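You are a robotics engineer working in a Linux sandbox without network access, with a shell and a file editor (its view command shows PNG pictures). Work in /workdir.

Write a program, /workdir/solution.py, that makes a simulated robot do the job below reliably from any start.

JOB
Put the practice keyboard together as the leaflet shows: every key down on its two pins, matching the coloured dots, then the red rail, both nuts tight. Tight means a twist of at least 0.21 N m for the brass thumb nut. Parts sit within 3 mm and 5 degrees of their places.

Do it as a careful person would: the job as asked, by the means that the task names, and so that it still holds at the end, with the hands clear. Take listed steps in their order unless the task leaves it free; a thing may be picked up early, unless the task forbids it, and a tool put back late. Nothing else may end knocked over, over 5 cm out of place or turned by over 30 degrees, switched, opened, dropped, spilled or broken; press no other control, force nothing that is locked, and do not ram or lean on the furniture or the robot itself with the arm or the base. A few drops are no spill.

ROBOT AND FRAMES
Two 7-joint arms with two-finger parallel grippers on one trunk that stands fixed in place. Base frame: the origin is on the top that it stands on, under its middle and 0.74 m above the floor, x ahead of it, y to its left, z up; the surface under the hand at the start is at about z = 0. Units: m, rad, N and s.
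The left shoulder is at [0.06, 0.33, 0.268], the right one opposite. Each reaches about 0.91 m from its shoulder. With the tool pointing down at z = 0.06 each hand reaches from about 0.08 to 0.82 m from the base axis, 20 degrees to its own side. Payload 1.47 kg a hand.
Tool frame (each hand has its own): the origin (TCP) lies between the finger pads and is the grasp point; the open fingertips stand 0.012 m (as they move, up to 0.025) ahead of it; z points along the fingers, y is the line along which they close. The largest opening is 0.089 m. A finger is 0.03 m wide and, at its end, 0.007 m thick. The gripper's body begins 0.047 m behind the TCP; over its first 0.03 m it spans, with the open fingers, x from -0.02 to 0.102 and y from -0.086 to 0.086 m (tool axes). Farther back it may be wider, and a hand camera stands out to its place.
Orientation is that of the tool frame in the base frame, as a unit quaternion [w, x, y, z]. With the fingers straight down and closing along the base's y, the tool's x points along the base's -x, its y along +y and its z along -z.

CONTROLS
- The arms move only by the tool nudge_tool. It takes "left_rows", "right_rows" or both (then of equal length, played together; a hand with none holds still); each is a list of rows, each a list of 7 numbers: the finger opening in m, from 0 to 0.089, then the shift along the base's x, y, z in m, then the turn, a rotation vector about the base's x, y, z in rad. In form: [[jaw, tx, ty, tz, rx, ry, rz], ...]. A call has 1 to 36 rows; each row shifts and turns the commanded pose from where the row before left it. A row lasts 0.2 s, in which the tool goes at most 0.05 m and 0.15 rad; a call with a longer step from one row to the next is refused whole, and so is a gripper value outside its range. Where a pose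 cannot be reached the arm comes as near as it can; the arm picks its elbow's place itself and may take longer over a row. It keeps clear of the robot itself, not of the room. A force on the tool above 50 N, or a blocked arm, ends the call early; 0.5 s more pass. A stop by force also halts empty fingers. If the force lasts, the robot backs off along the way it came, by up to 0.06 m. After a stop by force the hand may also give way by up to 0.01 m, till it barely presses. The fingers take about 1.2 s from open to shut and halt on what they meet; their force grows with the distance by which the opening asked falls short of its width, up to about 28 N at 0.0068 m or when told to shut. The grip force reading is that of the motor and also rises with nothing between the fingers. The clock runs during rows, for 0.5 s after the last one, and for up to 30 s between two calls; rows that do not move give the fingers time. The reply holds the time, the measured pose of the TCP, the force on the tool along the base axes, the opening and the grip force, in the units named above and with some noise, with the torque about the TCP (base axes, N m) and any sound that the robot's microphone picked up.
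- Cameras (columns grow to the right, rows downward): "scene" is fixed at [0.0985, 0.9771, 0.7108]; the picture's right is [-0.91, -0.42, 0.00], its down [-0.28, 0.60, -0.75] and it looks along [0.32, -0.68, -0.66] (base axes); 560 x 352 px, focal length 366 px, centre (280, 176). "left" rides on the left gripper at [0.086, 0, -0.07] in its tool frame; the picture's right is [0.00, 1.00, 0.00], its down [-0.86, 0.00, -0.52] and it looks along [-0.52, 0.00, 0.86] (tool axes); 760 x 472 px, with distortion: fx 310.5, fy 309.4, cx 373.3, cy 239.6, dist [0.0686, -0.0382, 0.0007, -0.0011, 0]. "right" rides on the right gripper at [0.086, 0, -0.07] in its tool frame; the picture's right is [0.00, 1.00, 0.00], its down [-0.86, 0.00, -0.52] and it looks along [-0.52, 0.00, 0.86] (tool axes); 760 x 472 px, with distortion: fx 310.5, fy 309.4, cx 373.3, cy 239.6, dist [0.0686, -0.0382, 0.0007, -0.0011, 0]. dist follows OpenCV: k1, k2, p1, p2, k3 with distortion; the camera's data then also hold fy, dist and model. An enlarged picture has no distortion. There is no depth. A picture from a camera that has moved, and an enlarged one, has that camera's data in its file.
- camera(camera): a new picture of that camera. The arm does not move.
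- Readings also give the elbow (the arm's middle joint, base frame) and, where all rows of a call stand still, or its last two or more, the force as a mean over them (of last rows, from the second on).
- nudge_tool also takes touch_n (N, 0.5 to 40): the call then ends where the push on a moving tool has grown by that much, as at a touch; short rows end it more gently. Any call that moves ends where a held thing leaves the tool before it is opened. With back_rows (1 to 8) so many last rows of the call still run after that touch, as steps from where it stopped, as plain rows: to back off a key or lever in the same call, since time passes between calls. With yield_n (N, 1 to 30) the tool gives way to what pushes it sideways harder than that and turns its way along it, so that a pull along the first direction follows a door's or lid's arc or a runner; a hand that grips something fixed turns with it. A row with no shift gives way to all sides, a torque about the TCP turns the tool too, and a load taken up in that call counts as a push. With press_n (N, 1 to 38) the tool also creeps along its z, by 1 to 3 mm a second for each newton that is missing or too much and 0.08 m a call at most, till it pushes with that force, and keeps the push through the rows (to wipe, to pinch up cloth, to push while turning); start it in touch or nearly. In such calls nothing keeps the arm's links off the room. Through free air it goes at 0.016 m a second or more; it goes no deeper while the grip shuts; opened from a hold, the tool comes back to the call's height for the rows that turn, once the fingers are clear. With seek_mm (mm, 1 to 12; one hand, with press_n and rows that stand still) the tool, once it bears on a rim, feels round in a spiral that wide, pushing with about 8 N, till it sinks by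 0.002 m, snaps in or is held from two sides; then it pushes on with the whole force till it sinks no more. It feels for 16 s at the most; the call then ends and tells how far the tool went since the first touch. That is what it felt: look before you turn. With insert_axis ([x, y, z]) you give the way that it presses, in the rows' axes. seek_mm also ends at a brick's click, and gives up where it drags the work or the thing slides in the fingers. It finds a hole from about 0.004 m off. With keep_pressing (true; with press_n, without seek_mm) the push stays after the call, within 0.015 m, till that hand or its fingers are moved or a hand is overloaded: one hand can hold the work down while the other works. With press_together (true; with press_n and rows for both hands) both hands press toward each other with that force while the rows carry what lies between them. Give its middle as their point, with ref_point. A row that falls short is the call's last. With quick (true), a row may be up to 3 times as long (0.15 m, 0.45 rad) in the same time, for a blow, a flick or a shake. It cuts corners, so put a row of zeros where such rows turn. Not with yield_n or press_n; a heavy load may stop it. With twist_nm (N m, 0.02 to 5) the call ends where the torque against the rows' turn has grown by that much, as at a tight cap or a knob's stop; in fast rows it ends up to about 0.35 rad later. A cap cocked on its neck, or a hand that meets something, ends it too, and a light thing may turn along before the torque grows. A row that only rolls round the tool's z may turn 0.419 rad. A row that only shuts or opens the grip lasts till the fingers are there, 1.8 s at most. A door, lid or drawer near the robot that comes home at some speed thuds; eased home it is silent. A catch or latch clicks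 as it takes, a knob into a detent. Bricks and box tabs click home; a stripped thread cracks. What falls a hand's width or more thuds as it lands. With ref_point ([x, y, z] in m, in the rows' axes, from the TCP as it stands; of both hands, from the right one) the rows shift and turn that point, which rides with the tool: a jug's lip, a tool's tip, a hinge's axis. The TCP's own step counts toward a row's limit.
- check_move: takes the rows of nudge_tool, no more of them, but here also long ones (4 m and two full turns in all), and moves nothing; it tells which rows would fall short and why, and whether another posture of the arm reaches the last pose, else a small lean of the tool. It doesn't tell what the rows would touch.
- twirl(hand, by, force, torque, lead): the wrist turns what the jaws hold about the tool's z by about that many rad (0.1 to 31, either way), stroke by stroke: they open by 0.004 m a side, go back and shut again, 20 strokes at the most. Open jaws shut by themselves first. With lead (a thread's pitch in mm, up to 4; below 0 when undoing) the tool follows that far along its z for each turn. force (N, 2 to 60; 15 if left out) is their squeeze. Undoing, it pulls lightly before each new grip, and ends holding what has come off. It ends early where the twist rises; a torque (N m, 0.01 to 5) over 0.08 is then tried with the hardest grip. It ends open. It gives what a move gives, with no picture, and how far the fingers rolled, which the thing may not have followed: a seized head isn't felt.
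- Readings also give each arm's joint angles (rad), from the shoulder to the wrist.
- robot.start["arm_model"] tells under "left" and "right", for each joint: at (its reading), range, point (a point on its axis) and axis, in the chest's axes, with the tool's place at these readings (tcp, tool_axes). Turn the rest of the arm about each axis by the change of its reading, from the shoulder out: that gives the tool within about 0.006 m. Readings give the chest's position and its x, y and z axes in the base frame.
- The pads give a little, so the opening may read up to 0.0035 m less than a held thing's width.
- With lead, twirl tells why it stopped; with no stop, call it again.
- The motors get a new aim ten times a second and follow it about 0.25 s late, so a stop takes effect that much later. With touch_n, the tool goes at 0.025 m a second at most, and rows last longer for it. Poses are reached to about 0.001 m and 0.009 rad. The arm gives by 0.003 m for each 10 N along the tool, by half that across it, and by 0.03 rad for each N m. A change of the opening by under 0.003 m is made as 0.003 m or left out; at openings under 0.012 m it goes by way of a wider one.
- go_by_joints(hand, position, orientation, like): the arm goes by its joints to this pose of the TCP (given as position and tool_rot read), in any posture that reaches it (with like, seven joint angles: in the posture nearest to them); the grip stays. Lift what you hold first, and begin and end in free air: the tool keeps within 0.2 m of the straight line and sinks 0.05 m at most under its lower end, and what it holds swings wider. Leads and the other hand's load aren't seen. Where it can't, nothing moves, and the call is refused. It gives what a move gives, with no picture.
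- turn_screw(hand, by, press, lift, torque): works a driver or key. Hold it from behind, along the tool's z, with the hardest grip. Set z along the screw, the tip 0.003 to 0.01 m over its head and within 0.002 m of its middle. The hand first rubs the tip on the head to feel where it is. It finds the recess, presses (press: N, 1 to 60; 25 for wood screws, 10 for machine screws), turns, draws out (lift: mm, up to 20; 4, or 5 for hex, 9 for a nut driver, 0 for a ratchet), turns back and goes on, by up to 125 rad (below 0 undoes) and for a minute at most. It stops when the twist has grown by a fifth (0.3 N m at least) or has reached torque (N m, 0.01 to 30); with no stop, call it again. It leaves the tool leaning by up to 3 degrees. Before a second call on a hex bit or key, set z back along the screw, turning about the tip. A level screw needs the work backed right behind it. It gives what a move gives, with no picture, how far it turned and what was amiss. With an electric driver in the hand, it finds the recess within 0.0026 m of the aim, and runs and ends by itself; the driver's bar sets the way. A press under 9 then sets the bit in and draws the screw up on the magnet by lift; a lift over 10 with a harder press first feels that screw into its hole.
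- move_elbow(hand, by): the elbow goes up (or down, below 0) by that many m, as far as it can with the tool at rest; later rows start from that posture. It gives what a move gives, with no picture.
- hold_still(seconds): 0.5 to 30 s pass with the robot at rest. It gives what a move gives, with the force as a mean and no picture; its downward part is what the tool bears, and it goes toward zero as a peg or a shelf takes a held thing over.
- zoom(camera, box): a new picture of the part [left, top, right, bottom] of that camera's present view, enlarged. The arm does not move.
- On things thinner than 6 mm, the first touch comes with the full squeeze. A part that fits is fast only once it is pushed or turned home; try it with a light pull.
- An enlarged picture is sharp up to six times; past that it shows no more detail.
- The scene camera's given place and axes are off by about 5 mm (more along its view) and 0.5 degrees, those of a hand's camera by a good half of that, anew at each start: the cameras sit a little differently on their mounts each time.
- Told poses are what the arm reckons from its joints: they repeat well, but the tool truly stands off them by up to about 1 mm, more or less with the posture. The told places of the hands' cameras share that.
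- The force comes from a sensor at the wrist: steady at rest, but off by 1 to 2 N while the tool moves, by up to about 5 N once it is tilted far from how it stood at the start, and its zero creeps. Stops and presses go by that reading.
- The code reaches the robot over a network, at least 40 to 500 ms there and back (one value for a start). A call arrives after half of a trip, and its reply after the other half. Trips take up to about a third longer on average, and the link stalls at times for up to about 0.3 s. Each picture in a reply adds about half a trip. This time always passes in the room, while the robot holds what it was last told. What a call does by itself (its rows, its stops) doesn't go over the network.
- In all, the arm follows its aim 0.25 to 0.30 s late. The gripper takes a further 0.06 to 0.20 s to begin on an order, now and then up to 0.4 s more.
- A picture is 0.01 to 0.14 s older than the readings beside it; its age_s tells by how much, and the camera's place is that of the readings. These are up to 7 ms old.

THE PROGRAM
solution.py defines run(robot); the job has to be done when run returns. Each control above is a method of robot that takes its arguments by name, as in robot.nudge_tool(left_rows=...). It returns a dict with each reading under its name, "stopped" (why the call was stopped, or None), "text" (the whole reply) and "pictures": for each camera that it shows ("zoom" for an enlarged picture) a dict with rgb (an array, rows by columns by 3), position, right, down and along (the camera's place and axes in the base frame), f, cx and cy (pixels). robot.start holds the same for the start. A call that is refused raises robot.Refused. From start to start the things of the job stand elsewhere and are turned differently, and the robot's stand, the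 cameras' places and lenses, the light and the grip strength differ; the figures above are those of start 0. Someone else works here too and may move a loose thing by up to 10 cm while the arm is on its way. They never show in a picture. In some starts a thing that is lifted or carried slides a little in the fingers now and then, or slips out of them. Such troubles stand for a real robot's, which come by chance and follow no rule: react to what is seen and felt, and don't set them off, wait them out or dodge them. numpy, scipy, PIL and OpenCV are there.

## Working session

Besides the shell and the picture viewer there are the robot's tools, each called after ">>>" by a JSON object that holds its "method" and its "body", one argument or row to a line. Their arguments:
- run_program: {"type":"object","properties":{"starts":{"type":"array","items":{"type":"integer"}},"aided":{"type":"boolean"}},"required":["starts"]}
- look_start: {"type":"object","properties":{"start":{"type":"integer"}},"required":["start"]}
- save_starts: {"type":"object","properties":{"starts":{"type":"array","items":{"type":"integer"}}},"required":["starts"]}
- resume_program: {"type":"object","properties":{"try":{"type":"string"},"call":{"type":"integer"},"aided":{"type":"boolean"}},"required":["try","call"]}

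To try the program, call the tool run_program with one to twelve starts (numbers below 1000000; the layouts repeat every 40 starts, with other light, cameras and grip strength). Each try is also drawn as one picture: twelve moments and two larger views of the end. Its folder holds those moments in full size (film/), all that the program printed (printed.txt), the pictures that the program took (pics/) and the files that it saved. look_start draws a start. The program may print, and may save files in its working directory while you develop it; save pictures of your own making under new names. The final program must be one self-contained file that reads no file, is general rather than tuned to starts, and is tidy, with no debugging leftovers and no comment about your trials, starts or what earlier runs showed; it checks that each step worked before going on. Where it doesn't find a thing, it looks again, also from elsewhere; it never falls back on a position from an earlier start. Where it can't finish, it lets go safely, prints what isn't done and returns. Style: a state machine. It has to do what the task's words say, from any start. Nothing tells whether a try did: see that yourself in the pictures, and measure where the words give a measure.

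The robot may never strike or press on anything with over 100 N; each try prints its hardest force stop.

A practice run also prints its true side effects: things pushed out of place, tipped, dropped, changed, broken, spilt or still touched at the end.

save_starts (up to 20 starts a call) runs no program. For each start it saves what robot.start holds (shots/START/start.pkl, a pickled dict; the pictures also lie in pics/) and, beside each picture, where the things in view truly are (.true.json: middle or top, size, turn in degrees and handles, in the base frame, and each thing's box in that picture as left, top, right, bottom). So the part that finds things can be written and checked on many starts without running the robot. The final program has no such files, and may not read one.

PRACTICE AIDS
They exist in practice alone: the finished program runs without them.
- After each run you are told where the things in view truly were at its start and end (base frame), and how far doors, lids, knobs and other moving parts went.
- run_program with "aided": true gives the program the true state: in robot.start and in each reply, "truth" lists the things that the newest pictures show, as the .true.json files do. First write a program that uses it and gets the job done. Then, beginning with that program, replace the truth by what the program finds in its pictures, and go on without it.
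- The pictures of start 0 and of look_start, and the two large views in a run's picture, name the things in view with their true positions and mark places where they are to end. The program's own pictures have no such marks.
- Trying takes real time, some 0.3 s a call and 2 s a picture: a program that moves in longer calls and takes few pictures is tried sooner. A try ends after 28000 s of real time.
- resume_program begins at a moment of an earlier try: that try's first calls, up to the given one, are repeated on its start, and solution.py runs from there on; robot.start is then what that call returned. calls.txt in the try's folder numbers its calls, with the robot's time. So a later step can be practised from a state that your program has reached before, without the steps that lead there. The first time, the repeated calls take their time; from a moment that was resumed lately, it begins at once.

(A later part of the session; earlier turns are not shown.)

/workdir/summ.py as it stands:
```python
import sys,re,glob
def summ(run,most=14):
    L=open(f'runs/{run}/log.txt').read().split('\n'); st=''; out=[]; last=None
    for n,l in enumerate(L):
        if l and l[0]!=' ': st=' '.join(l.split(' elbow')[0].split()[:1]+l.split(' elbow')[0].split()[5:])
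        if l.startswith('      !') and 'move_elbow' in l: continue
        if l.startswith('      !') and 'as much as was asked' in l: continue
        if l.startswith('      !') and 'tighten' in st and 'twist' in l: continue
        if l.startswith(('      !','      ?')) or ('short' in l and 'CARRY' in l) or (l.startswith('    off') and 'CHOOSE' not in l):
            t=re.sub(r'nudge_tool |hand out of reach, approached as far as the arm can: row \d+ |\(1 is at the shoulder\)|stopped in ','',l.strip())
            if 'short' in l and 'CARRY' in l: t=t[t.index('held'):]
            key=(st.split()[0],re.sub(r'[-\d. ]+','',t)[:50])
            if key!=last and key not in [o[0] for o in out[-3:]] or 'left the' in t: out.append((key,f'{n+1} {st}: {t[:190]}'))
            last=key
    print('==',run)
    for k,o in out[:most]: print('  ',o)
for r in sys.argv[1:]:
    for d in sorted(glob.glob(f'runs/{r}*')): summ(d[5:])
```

>>> {"method": "run_program", "body": {
  "starts": [121,122,123,124,125,129,131,137,139,146,149,156],
  "aided": true
}}

```text
start 121: the program ran to its end; ended at 1636 s after 765 calls; force stops 0; side effects: none; picture: runs/046_start121/film.png
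truly, at the start (base frame, m): key frame middle [0.402, 0.09, 0.042], turned -90.0 degrees; white c key middle [0.128, -0.058, 0.011], turned -175.0 degrees; white d key middle [0.375, 0.329, 0.011], turned -90.0 degrees; white e key middle [0.365, -0.065, 0.011], turned -87.0 degrees; white f key middle [0.32, -0.328, 0.011], turned -110.0 degrees; white g key middle [0.304, 0.242, 0.011], turned -94.0 degrees; white a key middle [0.459, -0.188, 0.011], turned 96.0 degrees; white b key middle [0.331, 0.537, 0.011], turned -104.0 degrees; white top c key middle [0.39, 0.415, 0.011], turned -90.0 degrees; black key middle [0.416, 0.287, 0.017], turned -90.0 degrees; black key middle [0.393, 0.37, 0.017], turned -94.0 degrees; black key middle [0.398, 0.461, 0.017], turned -88.0 degrees; black key middle [0.481, -0.126, 0.017], turned -89.0 degrees; black key middle [0.408, -0.243, 0.017], turned -91.0 degrees; key stop rail middle [0.18, 0.083, 0.007], turned -90.0 degrees; brass thumb nut middle [0.119, 0.18, 0.008], turned 52.0 degrees
truly, at the end (base frame, m): key frame middle [0.402, 0.09, 0.042], turned -90.0 degrees; white c key middle [0.408, 0.172, 0.042], turned -90.0 degrees; white d key middle [0.407, 0.149, 0.042], turned -90.0 degrees; white e key middle [0.407, 0.125, 0.042], turned -90.0 degrees; white f key middle [0.407, 0.102, 0.042], turned -90.0 degrees; white g key middle [0.408, 0.078, 0.042], turned -90.0 degrees; white a key middle [0.407, 0.055, 0.042], turned -90.0 degrees; white b key middle [0.408, 0.031, 0.042], turned -90.0 degrees; white top c key middle [0.408, 0.008, 0.042], turned -90.0 degrees; black key middle [0.433, 0.163, 0.048], turned -90.0 degrees; black key middle [0.432, 0.135, 0.048], turned -90.0 degrees; black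 key middle [0.432, 0.094, 0.048], turned -90.0 degrees; black key middle [0.433, 0.067, 0.048], turned -90.0 degrees; black key middle [0.432, 0.04, 0.048], turned -90.0 degrees; key stop rail middle [0.482, 0.091, 0.064], turned -90.0 degrees; brass thumb nut middle [0.482, -0.014, 0.079], turned 44.0 degrees
fitted 16 {'orie': 1, 'cali': 1, 'surv': 1, 'choo': 28, 'loca': 21, 'gras': 23, 'shif': 4, 'carr': 19, 'lowe': 16, 'rele': 16, 'insp': 16, 'reco': 3, 'hunt': 4, 'hand': 1, 'tigh': 2, 'fini': 1} grip 24.9 real 6139 cpu 137

start 122: the program ran to its end; ended at 1416 s after 635 calls; force stops 0; side effects: none; picture: runs/046_start122/film.png
truly, at the start (base frame, m): key frame middle [0.488, -0.014, 0.042], turned 87.0 degrees; white c key middle [0.346, -0.305, 0.011], turned -90.0 degrees; white d key middle [0.366, 0.228, 0.011], turned -88.0 degrees; white e key middle [0.37, -0.171, 0.011], turned -89.0 degrees; white f key middle [0.55, -0.397, 0.011], turned 84.0 degrees; white g key middle [0.386, 0.14, 0.011], turned -87.0 degrees; white a key middle [0.372, -0.245, 0.011], turned -90.0 degrees; white b key middle [0.197, 0.443, 0.011], turned -96.0 degrees; white top c key middle [0.39, 0.315, 0.011], turned -90.0 degrees; black key middle [0.416, 0.187, 0.017], turned -90.0 degrees; black key middle [0.283, 0.272, 0.017], turned 91.0 degrees; black key middle [0.355, 0.366, 0.017], turned -99.0 degrees; black key middle [0.415, -0.207, 0.017], turned -90.0 degrees; black key middle [0.415, -0.341, 0.017], turned -90.0 degrees; key stop rail middle [0.116, 0.059, 0.007], turned 73.0 degrees; brass thumb nut middle [0.295, -0.112, 0.008], turned -121.0 degrees
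truly, at the end (base frame, m): key frame middle [0.488, -0.013, 0.042], turned 87.0 degrees; white c key middle [0.478, -0.095, 0.042], turned 87.0 degrees; white d key middle [0.479, -0.072, 0.042], turned 87.0 degrees; white e key middle [0.48, -0.048, 0.042], turned 87.0 degrees; white f key middle [0.482, -0.025, 0.042], turned 87.0 degrees; white g key middle [0.483, -0.001, 0.042], turned 87.0 degrees; white a key middle [0.483, 0.022, 0.042], turned 87.0 degrees; white b key middle [0.486, 0.045, 0.042], turned 87.0 degrees; white top c key middle [0.486, 0.069, 0.042], turned 87.0 degrees; black key middle [0.456, -0.015, 0.048], turned 87.0 degrees; black key middle [0.46, 0.038, 0.048], turned 88.0 degrees; black key middle [0.457, 0.012, 0.048], turned 87.0 degrees; black key middle [0.453, -0.084, 0.048], turned 87.0 degrees; black key middle [0.455, -0.056, 0.048], turned 87.0 degrees; key stop rail middle [0.408, -0.01, 0.064], turned -93.0 degrees; brass thumb nut middle [0.413, 0.094, 0.079], turned -84.0 degrees
fitted 16 {'orie': 1, 'cali': 1, 'surv': 1, 'choo': 22, 'loca': 20, 'gras': 19, 'carr': 17, 'lowe': 16, 'rele': 16, 'insp': 16, 'reco': 1, 'hunt': 1, 'tigh': 2, 'fini': 1} grip 20.9 real 5414 cpu 113

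start 123: the program ran to its end; ended at 1523 s after 724 calls; force stops 0; side effects: none; picture: runs/046_start123/film.png
truly, at the start (base frame, m): key frame middle [0.36, 0.033, 0.042], turned -88.0 degrees; white c key middle [0.444, -0.266, 0.011], turned -93.0 degrees; white d key middle [0.318, 0.28, 0.011], turned -93.0 degrees; white e key middle [0.34, -0.114, 0.011], turned -90.0 degrees; white f key middle [0.334, -0.315, 0.011], turned -91.0 degrees; white g key middle [0.312, 0.2, 0.011], turned -91.0 degrees; white a key middle [0.385, -0.216, 0.011], turned -90.0 degrees; white b key middle [0.334, 0.444, 0.011], turned -90.0 degrees; white top c key middle [0.324, 0.367, 0.011], turned -93.0 degrees; black key middle [0.366, 0.237, 0.017], turned -90.0 degrees; black key middle [0.366, 0.323, 0.017], turned -90.0 degrees; black key middle [0.366, 0.408, 0.017], turned -90.0 degrees; black key middle [0.433, -0.151, 0.017], turned 88.0 degrees; black key middle [0.309, -0.39, 0.017], turned -98.0 degrees; key stop rail middle [0.159, -0.008, 0.007], turned -92.0 degrees; brass thumb nut middle [0.091, -0.116, 0.008], turned 67.0 degrees
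truly, at the end (base frame, m): key frame middle [0.36, 0.033, 0.042], turned -88.0 degrees; white c key middle [0.362, 0.116, 0.042], turned -88.0 degrees; white d key middle [0.363, 0.092, 0.042], turned -88.0 degrees; white e key middle [0.364, 0.069, 0.042], turned -88.0 degrees; white f key middle [0.364, 0.045, 0.042], turned -88.0 degrees; white g key middle [0.366, 0.022, 0.042], turned -88.0 degrees; white a key middle [0.367, -0.002, 0.042], turned -88.0 degrees; white b key middle [0.368, -0.025, 0.042], turned -88.0 degrees; white top c key middle [0.369, -0.048, 0.042], turned -87.0 degrees; black key middle [0.387, 0.107, 0.048], turned -88.0 degrees; black key middle [0.389, 0.079, 0.048], turned -87.0 degrees; black key middle [0.391, 0.038, 0.048], turned -88.0 degrees; black key middle [0.394, -0.016, 0.048], turned -88.0 degrees; black key middle [0.391, 0.011, 0.048], turned -88.0 degrees; key stop rail middle [0.44, 0.037, 0.064], turned 93.0 degrees; brass thumb nut middle [0.444, -0.067, 0.079], turned -69.0 degrees
fitted 16 {'orie': 1, 'cali': 1, 'surv': 1, 'choo': 26, 'loca': 21, 'gras': 22, 'carr': 20, 'lowe': 17, 'rele': 16, 'insp': 16, 'reco': 3, 'hunt': 3, 'hand': 1, 'shif': 2, 'tigh': 2, 'fini': 1} grip 28.8 real 5377 cpu 149

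start 124: the program ran to its end; ended at 2061 s after 944 calls; force stops 0; side effects: none; picture: runs/046_start124/film.png
truly, at the start (base frame, m): key frame middle [0.429, 0.104, 0.042], turned -90.0 degrees; white c key middle [0.308, -0.219, 0.011], turned -95.0 degrees; white d key middle [0.356, 0.367, 0.011], turned -89.0 degrees; white e key middle [0.427, -0.057, 0.011], turned -84.0 degrees; white f key middle [0.513, -0.317, 0.011], turned -90.0 degrees; white g key middle [0.39, 0.244, 0.011], turned -90.0 degrees; white a key middle [0.404, -0.157, 0.011], turned -92.0 degrees; white b key middle [0.39, 0.501, 0.011], turned -90.0 degrees; white top c key middle [0.172, 0.356, 0.011], turned -174.0 degrees; black key middle [0.411, 0.312, 0.017], turned -89.0 degrees; black key middle [0.364, 0.545, 0.017], turned 90.0 degrees; black key middle [0.404, 0.434, 0.017], turned -90.0 degrees; black key middle [0.415, -0.107, 0.017], turned -90.0 degrees; black key middle [0.132, -0.041, 0.017], turned -162.0 degrees; key stop rail middle [0.22, 0.088, 0.007], turned -90.0 degrees; brass thumb nut middle [0.168, 0.123, 0.008], turned 81.0 degrees
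truly, at the end (base frame, m): key frame middle [0.429, 0.104, 0.042], turned -90.0 degrees; white c key middle [0.435, 0.186, 0.042], turned -90.0 degrees; white d key middle [0.435, 0.163, 0.042], turned -90.0 degrees; white e key middle [0.435, 0.14, 0.042], turned -90.0 degrees; white f key middle [0.434, 0.116, 0.042], turned -90.0 degrees; white g key middle [0.434, 0.092, 0.042], turned -90.0 degrees; white a key middle [0.434, 0.069, 0.042], turned -90.0 degrees; white b key middle [0.434, 0.045, 0.042], turned -90.0 degrees; white top c key middle [0.434, 0.022, 0.042], turned -90.0 degrees; black key middle [0.46, 0.177, 0.048], turned -91.0 degrees; black key middle [0.46, 0.149, 0.048], turned -90.0 degrees; black key middle [0.46, 0.08, 0.048], turned -90.0 degrees; black key middle [0.46, 0.108, 0.048], turned -90.0 degrees; black key middle [0.46, 0.054, 0.048], turned -90.0 degrees; key stop rail middle [0.509, 0.105, 0.064], turned -90.0 degrees; brass thumb nut middle [0.509, 0.208, 0.079], turned 116.0 degrees
fitted 16 {'orie': 1, 'cali': 1, 'surv': 1, 'choo': 40, 'loca': 27, 'gras': 30, 'carr': 22, 'lowe': 17, 'rele': 16, 'insp': 16, 'reco': 6, 'hunt': 7, 'hand': 6, 'shif': 8, 'tigh': 2, 'fini': 1} grip 28.8 real 6541 cpu 188

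start 125: the program ran to its end; ended at 2095 s after 866 calls; force stops 0; side effects: none; picture: runs/046_start125/film.png
truly, at the start (base frame, m): key frame middle [0.453, -0.1, 0.042], turned 92.0 degrees; white c key middle [0.382, -0.547, 0.011], turned -83.0 degrees; white d key middle [0.371, 0.135, 0.011], turned -89.0 degrees; white e key middle [0.35, -0.252, 0.011], turned -92.0 degrees; white f key middle [0.433, -0.48, 0.011], turned -90.0 degrees; white g key middle [0.39, 0.044, 0.011], turned -90.0 degrees; white a key middle [0.331, -0.382, 0.011], turned -87.0 degrees; white b key middle [0.337, 0.329, 0.011], turned -104.0 degrees; white top c key middle [0.379, 0.215, 0.011], turned -94.0 degrees; black key middle [0.384, 0.095, 0.017], turned -88.0 degrees; black key middle [0.416, 0.173, 0.017], turned -90.0 degrees; black key middle [0.416, 0.258, 0.017], turned -90.0 degrees; black key middle [0.348, -0.323, 0.017], turned -96.0 degrees; black key middle [0.413, -0.428, 0.017], turned -86.0 degrees; key stop rail middle [0.154, -0.1, 0.007], turned 177.0 degrees; brass thumb nut middle [0.188, -0.307, 0.008], turned 73.0 degrees
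truly, at the end (base frame, m): key frame middle [0.452, -0.1, 0.042], turned 92.0 degrees; white c key middle [0.449, -0.182, 0.042], turned 92.0 degrees; white d key middle [0.449, -0.159, 0.042], turned 92.0 degrees; white e key middle [0.448, -0.136, 0.042], turned 92.0 degrees; white f key middle [0.448, -0.112, 0.042], turned 92.0 degrees; white g key middle [0.446, -0.088, 0.042], turned 92.0 degrees; white a key middle [0.445, -0.065, 0.042], turned 92.0 degrees; white b key middle [0.446, -0.041, 0.042], turned 92.0 degrees; white top c key middle [0.444, -0.018, 0.042], turned 92.0 degrees; black key middle [0.422, -0.105, 0.048], turned 92.0 degrees; black key middle [0.42, -0.077, 0.048], turned 92.0 degrees; black key middle [0.42, -0.051, 0.048], turned 92.0 degrees; black key middle [0.424, -0.174, 0.048], turned 92.0 degrees; black key middle [0.423, -0.146, 0.048], turned 92.0 degrees; key stop rail middle [0.372, -0.103, 0.064], turned 92.0 degrees; brass thumb nut middle [0.376, -0.207, 0.079], turned 10.0 degrees
fitted 16 {'orie': 1, 'cali': 1, 'surv': 1, 'choo': 33, 'loca': 26, 'gras': 26, 'carr': 22, 'lowe': 22, 'rele': 16, 'insp': 16, 'shif': 3, 'hunt': 6, 'tigh': 2, 'fini': 1} grip 21.9 real 6557 cpu 161

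start 129: the program ran to its end; ended at 1361 s after 628 calls; force stops 0; side effects: none; picture: runs/046_start129/film.png
truly, at the start (base frame, m): key frame middle [0.401, 0.084, 0.042], turned -89.0 degrees; white c key middle [0.408, -0.196, 0.011], turned -90.0 degrees; white d key middle [0.331, 0.352, 0.011], turned 90.0 degrees; white e key middle [0.366, -0.068, 0.011], turned -90.0 degrees; white f key middle [0.441, -0.285, 0.011], turned -91.0 degrees; white g key middle [0.363, 0.233, 0.011], turned -88.0 degrees; white a key middle [0.352, -0.347, 0.011], turned -83.0 degrees; white b key middle [0.331, 0.501, 0.011], turned -94.0 degrees; white top c key middle [0.384, 0.402, 0.011], turned -93.0 degrees; black key middle [0.384, 0.29, 0.017], turned -92.0 degrees; black key middle [0.34, 0.597, 0.017], turned -76.0 degrees; black key middle [0.363, 0.451, 0.017], turned -86.0 degrees; black key middle [0.448, -0.107, 0.017], turned -89.0 degrees; black key middle [0.416, -0.243, 0.017], turned -91.0 degrees; key stop rail middle [0.155, 0.084, 0.007], turned 73.0 degrees; brass thumb nut middle [0.161, 0.255, 0.008], turned -166.0 degrees
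truly, at the end (base frame, m): key frame middle [0.401, 0.084, 0.042], turned -89.0 degrees; white c key middle [0.404, 0.166, 0.042], turned -89.0 degrees; white d key middle [0.405, 0.142, 0.042], turned -89.0 degrees; white e key middle [0.406, 0.119, 0.042], turned -89.0 degrees; white f key middle [0.407, 0.096, 0.042], turned -89.0 degrees; white g key middle [0.407, 0.072, 0.042], turned -89.0 degrees; white a key middle [0.407, 0.049, 0.042], turned -89.0 degrees; white b key middle [0.408, 0.025, 0.042], turned -89.0 degrees; white top c key middle [0.408, 0.002, 0.042], turned -89.0 degrees; black key middle [0.43, 0.158, 0.048], turned -89.0 degrees; black key middle [0.432, 0.088, 0.048], turned -89.0 degrees; black key middle [0.43, 0.129, 0.048], turned -89.0 degrees; black key middle [0.433, 0.061, 0.048], turned -89.0 degrees; black key middle [0.432, 0.034, 0.048], turned -88.0 degrees; key stop rail middle [0.481, 0.086, 0.064], turned 91.0 degrees; brass thumb nut middle [0.483, -0.018, 0.079], turned 82.0 degrees
fitted 16 {'orie': 1, 'cali': 1, 'surv': 1, 'choo': 20, 'loca': 19, 'gras': 18, 'carr': 16, 'lowe': 16, 'rele': 16, 'insp': 16, 'tigh': 2, 'shif': 1, 'fini': 1} grip 28.8 real 5106 cpu 100

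start 131: the program ran to its end; ended at 1618 s after 746 calls; force stops 0; side effects: none; picture: runs/046_start131/film.png
truly, at the start (base frame, m): key frame middle [0.454, 0.047, 0.042], turned 87.0 degrees; white c key middle [0.34, -0.248, 0.011], turned -90.0 degrees; white d key middle [0.287, 0.278, 0.011], turned -89.0 degrees; white e key middle [0.403, -0.112, 0.011], turned -94.0 degrees; white f key middle [0.449, -0.406, 0.011], turned 70.0 degrees; white g key middle [0.34, 0.194, 0.011], turned -90.0 degrees; white a key middle [0.352, -0.199, 0.011], turned -92.0 degrees; white b key middle [0.197, 0.431, 0.011], turned -94.0 degrees; white top c key middle [0.34, 0.365, 0.011], turned -90.0 degrees; black key middle [0.358, 0.241, 0.017], turned -91.0 degrees; black key middle [0.279, 0.33, 0.017], turned -91.0 degrees; black key middle [0.36, 0.53, 0.017], turned -65.0 degrees; black key middle [0.365, -0.157, 0.017], turned -90.0 degrees; black key middle [0.259, -0.327, 0.017], turned 89.0 degrees; key stop rail middle [0.142, -0.05, 0.007], turned -99.0 degrees; brass thumb nut middle [0.078, 0.087, 0.008], turned 40.0 degrees
truly, at the end (base frame, m): key frame middle [0.454, 0.047, 0.042], turned 87.0 degrees; white c key middle [0.443, -0.034, 0.042], turned 87.0 degrees; white d key middle [0.445, -0.011, 0.042], turned 87.0 degrees; white e key middle [0.446, 0.012, 0.042], turned 87.0 degrees; white f key middle [0.448, 0.036, 0.042], turned 87.0 degrees; white g key middle [0.448, 0.059, 0.042], turned 87.0 degrees; white a key middle [0.45, 0.083, 0.042], turned 87.0 degrees; white b key middle [0.451, 0.106, 0.042], turned 86.0 degrees; white top c key middle [0.453, 0.13, 0.042], turned 86.0 degrees;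 black key middle [0.419, 0.005, 0.048], turned 86.0 degrees; black key middle [0.424, 0.073, 0.048], turned 86.0 degrees; black key middle [0.423, 0.045, 0.048], turned 87.0 degrees; black key middle [0.418, -0.024, 0.048], turned 87.0 degrees; black key middle [0.425, 0.099, 0.048], turned 87.0 degrees; key stop rail middle [0.373, 0.052, 0.064], turned -93.0 degrees; brass thumb nut middle [0.38, 0.156, 0.079], turned -98.0 degrees
fitted 16 {'orie': 1, 'cali': 1, 'surv': 1, 'choo': 27, 'loca': 22, 'gras': 23, 'carr': 22, 'lowe': 19, 'rele': 16, 'insp': 16, 'reco': 4, 'hunt': 3, 'hand': 1, 'shif': 2, 'tigh': 2, 'fini': 1} grip 22.6 real 5753 cpu 130

start 137: the program ran to its end; ended at 1909 s after 899 calls; force stops 0; side effects: none; picture: runs/046_start137/film.png
truly, at the start (base frame, m): key frame middle [0.421, -0.203, 0.042], turned -91.0 degrees; white c key middle [0.39, -0.498, 0.011], turned -90.0 degrees; white d key middle [0.104, 0.047, 0.011], turned 174.0 degrees; white e key middle [0.438, -0.377, 0.011], turned -92.0 degrees; white f key middle [0.449, -0.574, 0.011], turned -76.0 degrees; white g key middle [0.39, -0.056, 0.011], turned -90.0 degrees; white a key middle [0.481, -0.433, 0.011], turned 84.0 degrees; white b key middle [0.288, 0.19, 0.011], turned -88.0 degrees; white top c key middle [0.374, 0.118, 0.011], turned -85.0 degrees; black key middle [0.343, 0.028, 0.017], turned -84.0 degrees; black key middle [0.416, 0.073, 0.017], turned -90.0 degrees; black key middle [0.298, 0.262, 0.017], turned 85.0 degrees; black key middle [0.21, -0.528, 0.017], turned -174.0 degrees; black key middle [0.385, -0.699, 0.017], turned -89.0 degrees; key stop rail middle [0.224, -0.218, 0.007], turned -83.0 degrees; brass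 thumb nut middle [0.16, -0.285, 0.008], turned -37.0 degrees
truly, at the end (base frame, m): key frame middle [0.42, -0.203, 0.042], turned -91.0 degrees; white c key middle [0.428, -0.121, 0.042], turned -91.0 degrees; white d key middle [0.428, -0.145, 0.042], turned -91.0 degrees; white e key middle [0.426, -0.168, 0.042], turned -91.0 degrees; white f key middle [0.427, -0.191, 0.042], turned -91.0 degrees; white g key middle [0.426, -0.215, 0.042], turned -91.0 degrees; white a key middle [0.425, -0.239, 0.042], turned -91.0 degrees; white b key middle [0.425, -0.262, 0.042], turned -91.0 degrees; white top c key middle [0.424, -0.285, 0.042], turned -91.0 degrees; black key middle [0.453, -0.159, 0.048], turned -91.0 degrees; black key middle [0.452, -0.201, 0.048], turned -92.0 degrees; black key middle [0.45, -0.227, 0.048], turned -91.0 degrees; black key middle [0.452, -0.131, 0.048], turned -91.0 degrees; black key middle [0.45, -0.254, 0.048], turned -92.0 degrees; key stop rail middle [0.5, -0.206, 0.064], turned -91.0 degrees; brass thumb nut middle [0.503, -0.101, 0.079], turned -21.0 degrees
fitted 16 {'orie': 1, 'cali': 1, 'surv': 1, 'choo': 41, 'loca': 26, 'gras': 30, 'carr': 18, 'lowe': 16, 'rele': 16, 'insp': 16, 'shif': 11, 'reco': 6, 'hunt': 9, 'tigh': 2, 'fini': 1} grip 29.0 real 6219 cpu 247

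start 139: the program ran to its end; ended at 1433 s after 645 calls; force stops 0; side effects: none; picture: runs/046_start139/film.png
truly, at the start (base frame, m): key frame middle [0.402, -0.11, 0.042], turned -90.0 degrees; white c key middle [0.412, -0.394, 0.011], turned -90.0 degrees; white d key middle [0.39, 0.13, 0.011], turned -90.0 degrees; white e key middle [0.398, -0.27, 0.011], turned -89.0 degrees; white f key middle [0.39, -0.484, 0.011], turned -90.0 degrees; white g key middle [0.317, 0.05, 0.011], turned 93.0 degrees; white a key middle [0.414, -0.348, 0.011], turned -91.0 degrees; white b key middle [0.358, 0.411, 0.011], turned 75.0 degrees; white top c key middle [0.39, 0.215, 0.011], turned -90.0 degrees; black key middle [0.414, 0.091, 0.017], turned -91.0 degrees; black key middle [0.416, 0.173, 0.017], turned -90.0 degrees; black key middle [0.249, 0.287, 0.017], turned 106.0 degrees; black key middle [0.415, -0.307, 0.017], turned -90.0 degrees; black key middle [0.421, -0.429, 0.017], turned -89.0 degrees; key stop rail middle [0.134, -0.188, 0.007], turned 138.0 degrees; brass thumb nut middle [0.203, 0.0, 0.008], turned -8.0 degrees
truly, at the end (base frame, m): key frame middle [0.402, -0.11, 0.042], turned -90.0 degrees; white c key middle [0.407, -0.027, 0.042], turned -90.0 degrees; white d key middle [0.408, -0.051, 0.042], turned -90.0 degrees; white e key middle [0.407, -0.075, 0.042], turned -90.0 degrees; white f key middle [0.408, -0.098, 0.042], turned -90.0 degrees; white g key middle [0.408, -0.122, 0.042], turned -90.0 degrees; white a key middle [0.408, -0.145, 0.042], turned -90.0 degrees; white b key middle [0.408, -0.169, 0.042], turned -90.0 degrees; white top c key middle [0.407, -0.192, 0.042], turned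 -90.0 degrees; black key middle [0.433, -0.106, 0.048], turned -90.0 degrees; black key middle [0.434, -0.133, 0.048], turned -90.0 degrees; black key middle [0.433, -0.16, 0.048], turned -90.0 degrees; black key middle [0.433, -0.037, 0.048], turned -90.0 degrees; black key middle [0.433, -0.065, 0.048], turned -90.0 degrees; key stop rail middle [0.482, -0.109, 0.064], turned 90.0 degrees; brass thumb nut middle [0.482, -0.214, 0.079], turned -64.0 degrees
fitted 16 {'orie': 1, 'cali': 1, 'surv': 1, 'choo': 20, 'loca': 19, 'gras': 18, 'carr': 16, 'lowe': 16, 'rele': 16, 'insp': 16, 'shif': 1, 'tigh': 2, 'fini': 1} grip 23.7 real 5301 cpu 93

start 146: the program ran to its end; ended at 1385 s after 637 calls; force stops 0; side effects: none; picture: runs/046_start146/film.png
truly, at the start (base frame, m): key frame middle [0.373, 0.042, 0.042], turned -95.0 degrees; white c key middle [0.408, -0.249, 0.011], turned -87.0 degrees; white d key middle [0.34, 0.28, 0.011], turned -90.0 degrees; white e key middle [0.338, -0.121, 0.011], turned -89.0 degrees; white f key middle [0.332, -0.409, 0.011], turned -78.0 degrees; white g key middle [0.34, 0.194, 0.011], turned -90.0 degrees; white a key middle [0.353, -0.197, 0.011], turned -89.0 degrees; white b key middle [0.339, 0.456, 0.011], turned -97.0 degrees; white top c key middle [0.341, 0.392, 0.011], turned -90.0 degrees; black key middle [0.349, 0.23, 0.017], turned -89.0 degrees; black key middle [0.362, 0.357, 0.017], turned -89.0 degrees; black key middle [0.17, 0.284, 0.017], turned -176.0 degrees; black key middle [0.365, -0.157, 0.017], turned -90.0 degrees; black key middle [0.313, -0.32, 0.017], turned -78.0 degrees; key stop rail middle [0.13, -0.032, 0.007], turned -109.0 degrees; brass thumb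 nut middle [0.048, 0.149, 0.008], turned -12.0 degrees
truly, at the end (base frame, m): key frame middle [0.373, 0.042, 0.042], turned -95.0 degrees; white c key middle [0.385, 0.123, 0.042], turned -95.0 degrees; white d key middle [0.384, 0.1, 0.042], turned -95.0 degrees; white e key middle [0.382, 0.076, 0.042], turned -95.0 degrees; white f key middle [0.379, 0.053, 0.042], turned -95.0 degrees; white g key middle [0.378, 0.03, 0.042], turned -95.0 degrees; white a key middle [0.376, 0.006, 0.042], turned -95.0 degrees; white b key middle [0.373, -0.017, 0.042], turned -95.0 degrees; white top c key middle [0.371, -0.04, 0.042], turned -95.0 degrees; black key middle [0.41, 0.112, 0.048], turned -95.0 degrees; black key middle [0.407, 0.084, 0.048], turned -95.0 degrees; black key middle [0.4, -0.011, 0.048], turned -95.0 degrees; black key middle [0.404, 0.043, 0.048], turned -95.0 degrees; black key middle [0.402, 0.016, 0.048], turned -95.0 degrees; key stop rail middle [0.453, 0.034, 0.064], turned -95.0 degrees; brass thumb nut middle [0.462, 0.139, 0.079], turned 115.0 degrees
fitted 16 {'orie': 1, 'cali': 1, 'surv': 1, 'choo': 19, 'loca': 18, 'gras': 18, 'carr': 16, 'lowe': 16, 'rele': 16, 'insp': 16, 'shif': 2, 'tigh': 2, 'fini': 1} grip 28.8 real 5430 cpu 101

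start 149: the program ran to its end; ended at 1685 s after 761 calls; force stops 0; side effects: none; picture: runs/046_start149/film.png
truly, at the start (base frame, m): key frame middle [0.346, 0.235, 0.042], turned -91.0 degrees; white c key middle [0.518, -0.197, 0.011], turned 96.0 degrees; white d key middle [0.336, 0.479, 0.011], turned -91.0 degrees; white e key middle [0.326, 0.083, 0.011], turned -90.0 degrees; white f key middle [0.381, -0.128, 0.011], turned -90.0 degrees; white g key middle [0.048, 0.517, 0.011], turned -134.0 degrees; white a key middle [0.425, -0.029, 0.011], turned -99.0 degrees; white b key middle [0.319, 0.681, 0.011], turned -80.0 degrees; white top c key middle [0.34, 0.565, 0.011], turned -90.0 degrees; black key middle [0.367, 0.388, 0.017], turned -86.0 degrees; black key middle [0.366, 0.523, 0.017], turned -90.0 degrees; black key middle [0.313, 0.621, 0.017], turned -90.0 degrees; black key middle [0.337, 0.044, 0.017], turned -89.0 degrees; black key middle [0.347, -0.089, 0.017], turned 87.0 degrees; key stop rail middle [0.151, 0.265, 0.007], turned -88.0 degrees; brass thumb nut middle [0.101, 0.19, 0.008], turned 163.0 degrees
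truly, at the end (base frame, m): key frame middle [0.346, 0.235, 0.042], turned -91.0 degrees; white c key middle [0.354, 0.317, 0.042], turned -91.0 degrees; white d key middle [0.354, 0.294, 0.042], turned -91.0 degrees; white e key middle [0.353, 0.27, 0.042], turned -91.0 degrees; white f key middle [0.352, 0.246, 0.042], turned -92.0 degrees; white g key middle [0.352, 0.223, 0.042], turned -91.0 degrees; white a key middle [0.351, 0.199, 0.042], turned -91.0 degrees; white b key middle [0.351, 0.176, 0.042], turned -92.0 degrees; white top c key middle [0.35, 0.152, 0.042], turned -92.0 degrees; black key middle [0.378, 0.307, 0.048], turned -92.0 degrees; black key middle [0.379, 0.279, 0.048], turned -92.0 degrees; black key middle [0.376, 0.211, 0.048], turned -91.0 degrees; black key middle [0.377, 0.237, 0.048], turned -91.0 degrees; black key middle [0.376, 0.184, 0.048], turned -92.0 degrees; key stop rail middle [0.426, 0.234, 0.064], turned -91.0 degrees; brass thumb nut middle [0.424, 0.129, 0.079], turned 63.0 degrees
fitted 16 {'orie': 1, 'cali': 1, 'surv': 2, 'choo': 24, 'hunt': 2, 'loca': 20, 'gras': 20, 'carr': 17, 'lowe': 17, 'rele': 16, 'insp': 16, 'shif': 4, 'reco': 1, 'tigh': 2, 'fini': 1} grip 20.7 real 5967 cpu 146

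start 156: the program ran to its end; ended at 1739 s after 698 calls; force stops 0; side effects: none; picture: runs/046_start156/film.png
truly, at the start (base frame, m): key frame middle [0.412, 0.38, 0.042], turned -91.0 degrees; white c key middle [0.41, 0.106, 0.011], turned -90.0 degrees; white d key middle [0.39, 0.63, 0.011], turned -90.0 degrees; white e key middle [0.375, 0.237, 0.011], turned -90.0 degrees; white f key middle [0.525, -0.049, 0.011], turned 86.0 degrees; white g key middle [0.39, 0.544, 0.011], turned -90.0 degrees; white a key middle [0.395, 0.15, 0.011], turned -88.0 degrees; white b key middle [0.323, 0.858, 0.011], turned -81.0 degrees; white top c key middle [0.395, 0.673, 0.011], turned -91.0 degrees; black key middle [0.416, 0.587, 0.017], turned -90.0 degrees; black key middle [0.377, 0.791, 0.017], turned -93.0 degrees; black key middle [0.351, 0.737, 0.017], turned -86.0 degrees; black key middle [0.437, 0.197, 0.017], turned -87.0 degrees; black key middle [0.451, 0.026, 0.017], turned -86.0 degrees; key stop rail middle [0.092, 0.506, 0.007], turned -69.0 degrees; brass thumb nut middle [0.223, 0.585, 0.008], turned 174.0 degrees
truly, at the end (base frame, m): key frame middle [0.412, 0.38, 0.042], turned -91.0 degrees; white c key middle [0.42, 0.462, 0.042], turned -91.0 degrees; white d key middle [0.418, 0.439, 0.042], turned -91.0 degrees; white e key middle [0.418, 0.415, 0.042], turned -92.0 degrees; white f key middle [0.417, 0.392, 0.042], turned -91.0 degrees; white g key middle [0.417, 0.369, 0.042], turned -91.0 degrees; white a key middle [0.417, 0.345, 0.042], turned -92.0 degrees; white b key middle [0.416, 0.321, 0.042], turned -91.0 degrees; white top c key middle [0.415, 0.298, 0.042], turned -92.0 degrees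; black key middle [0.444, 0.424, 0.048], turned -91.0 degrees; black key middle [0.441, 0.329, 0.048], turned -92.0 degrees; black key middle [0.442, 0.356, 0.048], turned -91.0 degrees; black key middle [0.445, 0.452, 0.048], turned -91.0 degrees; black key middle [0.443, 0.382, 0.048], turned -91.0 degrees; key stop rail middle [0.492, 0.379, 0.064], turned -91.0 degrees; brass thumb nut middle [0.494, 0.482, 0.079], turned 120.0 degrees
fitted 16 {'orie': 1, 'cali': 1, 'surv': 1, 'choo': 18, 'loca': 17, 'gras': 17, 'carr': 16, 'lowe': 16, 'rele': 16, 'insp': 16, 'tigh': 2, 'shif': 1, 'fini': 1} grip 28.7 real 6529 cpu 93
```

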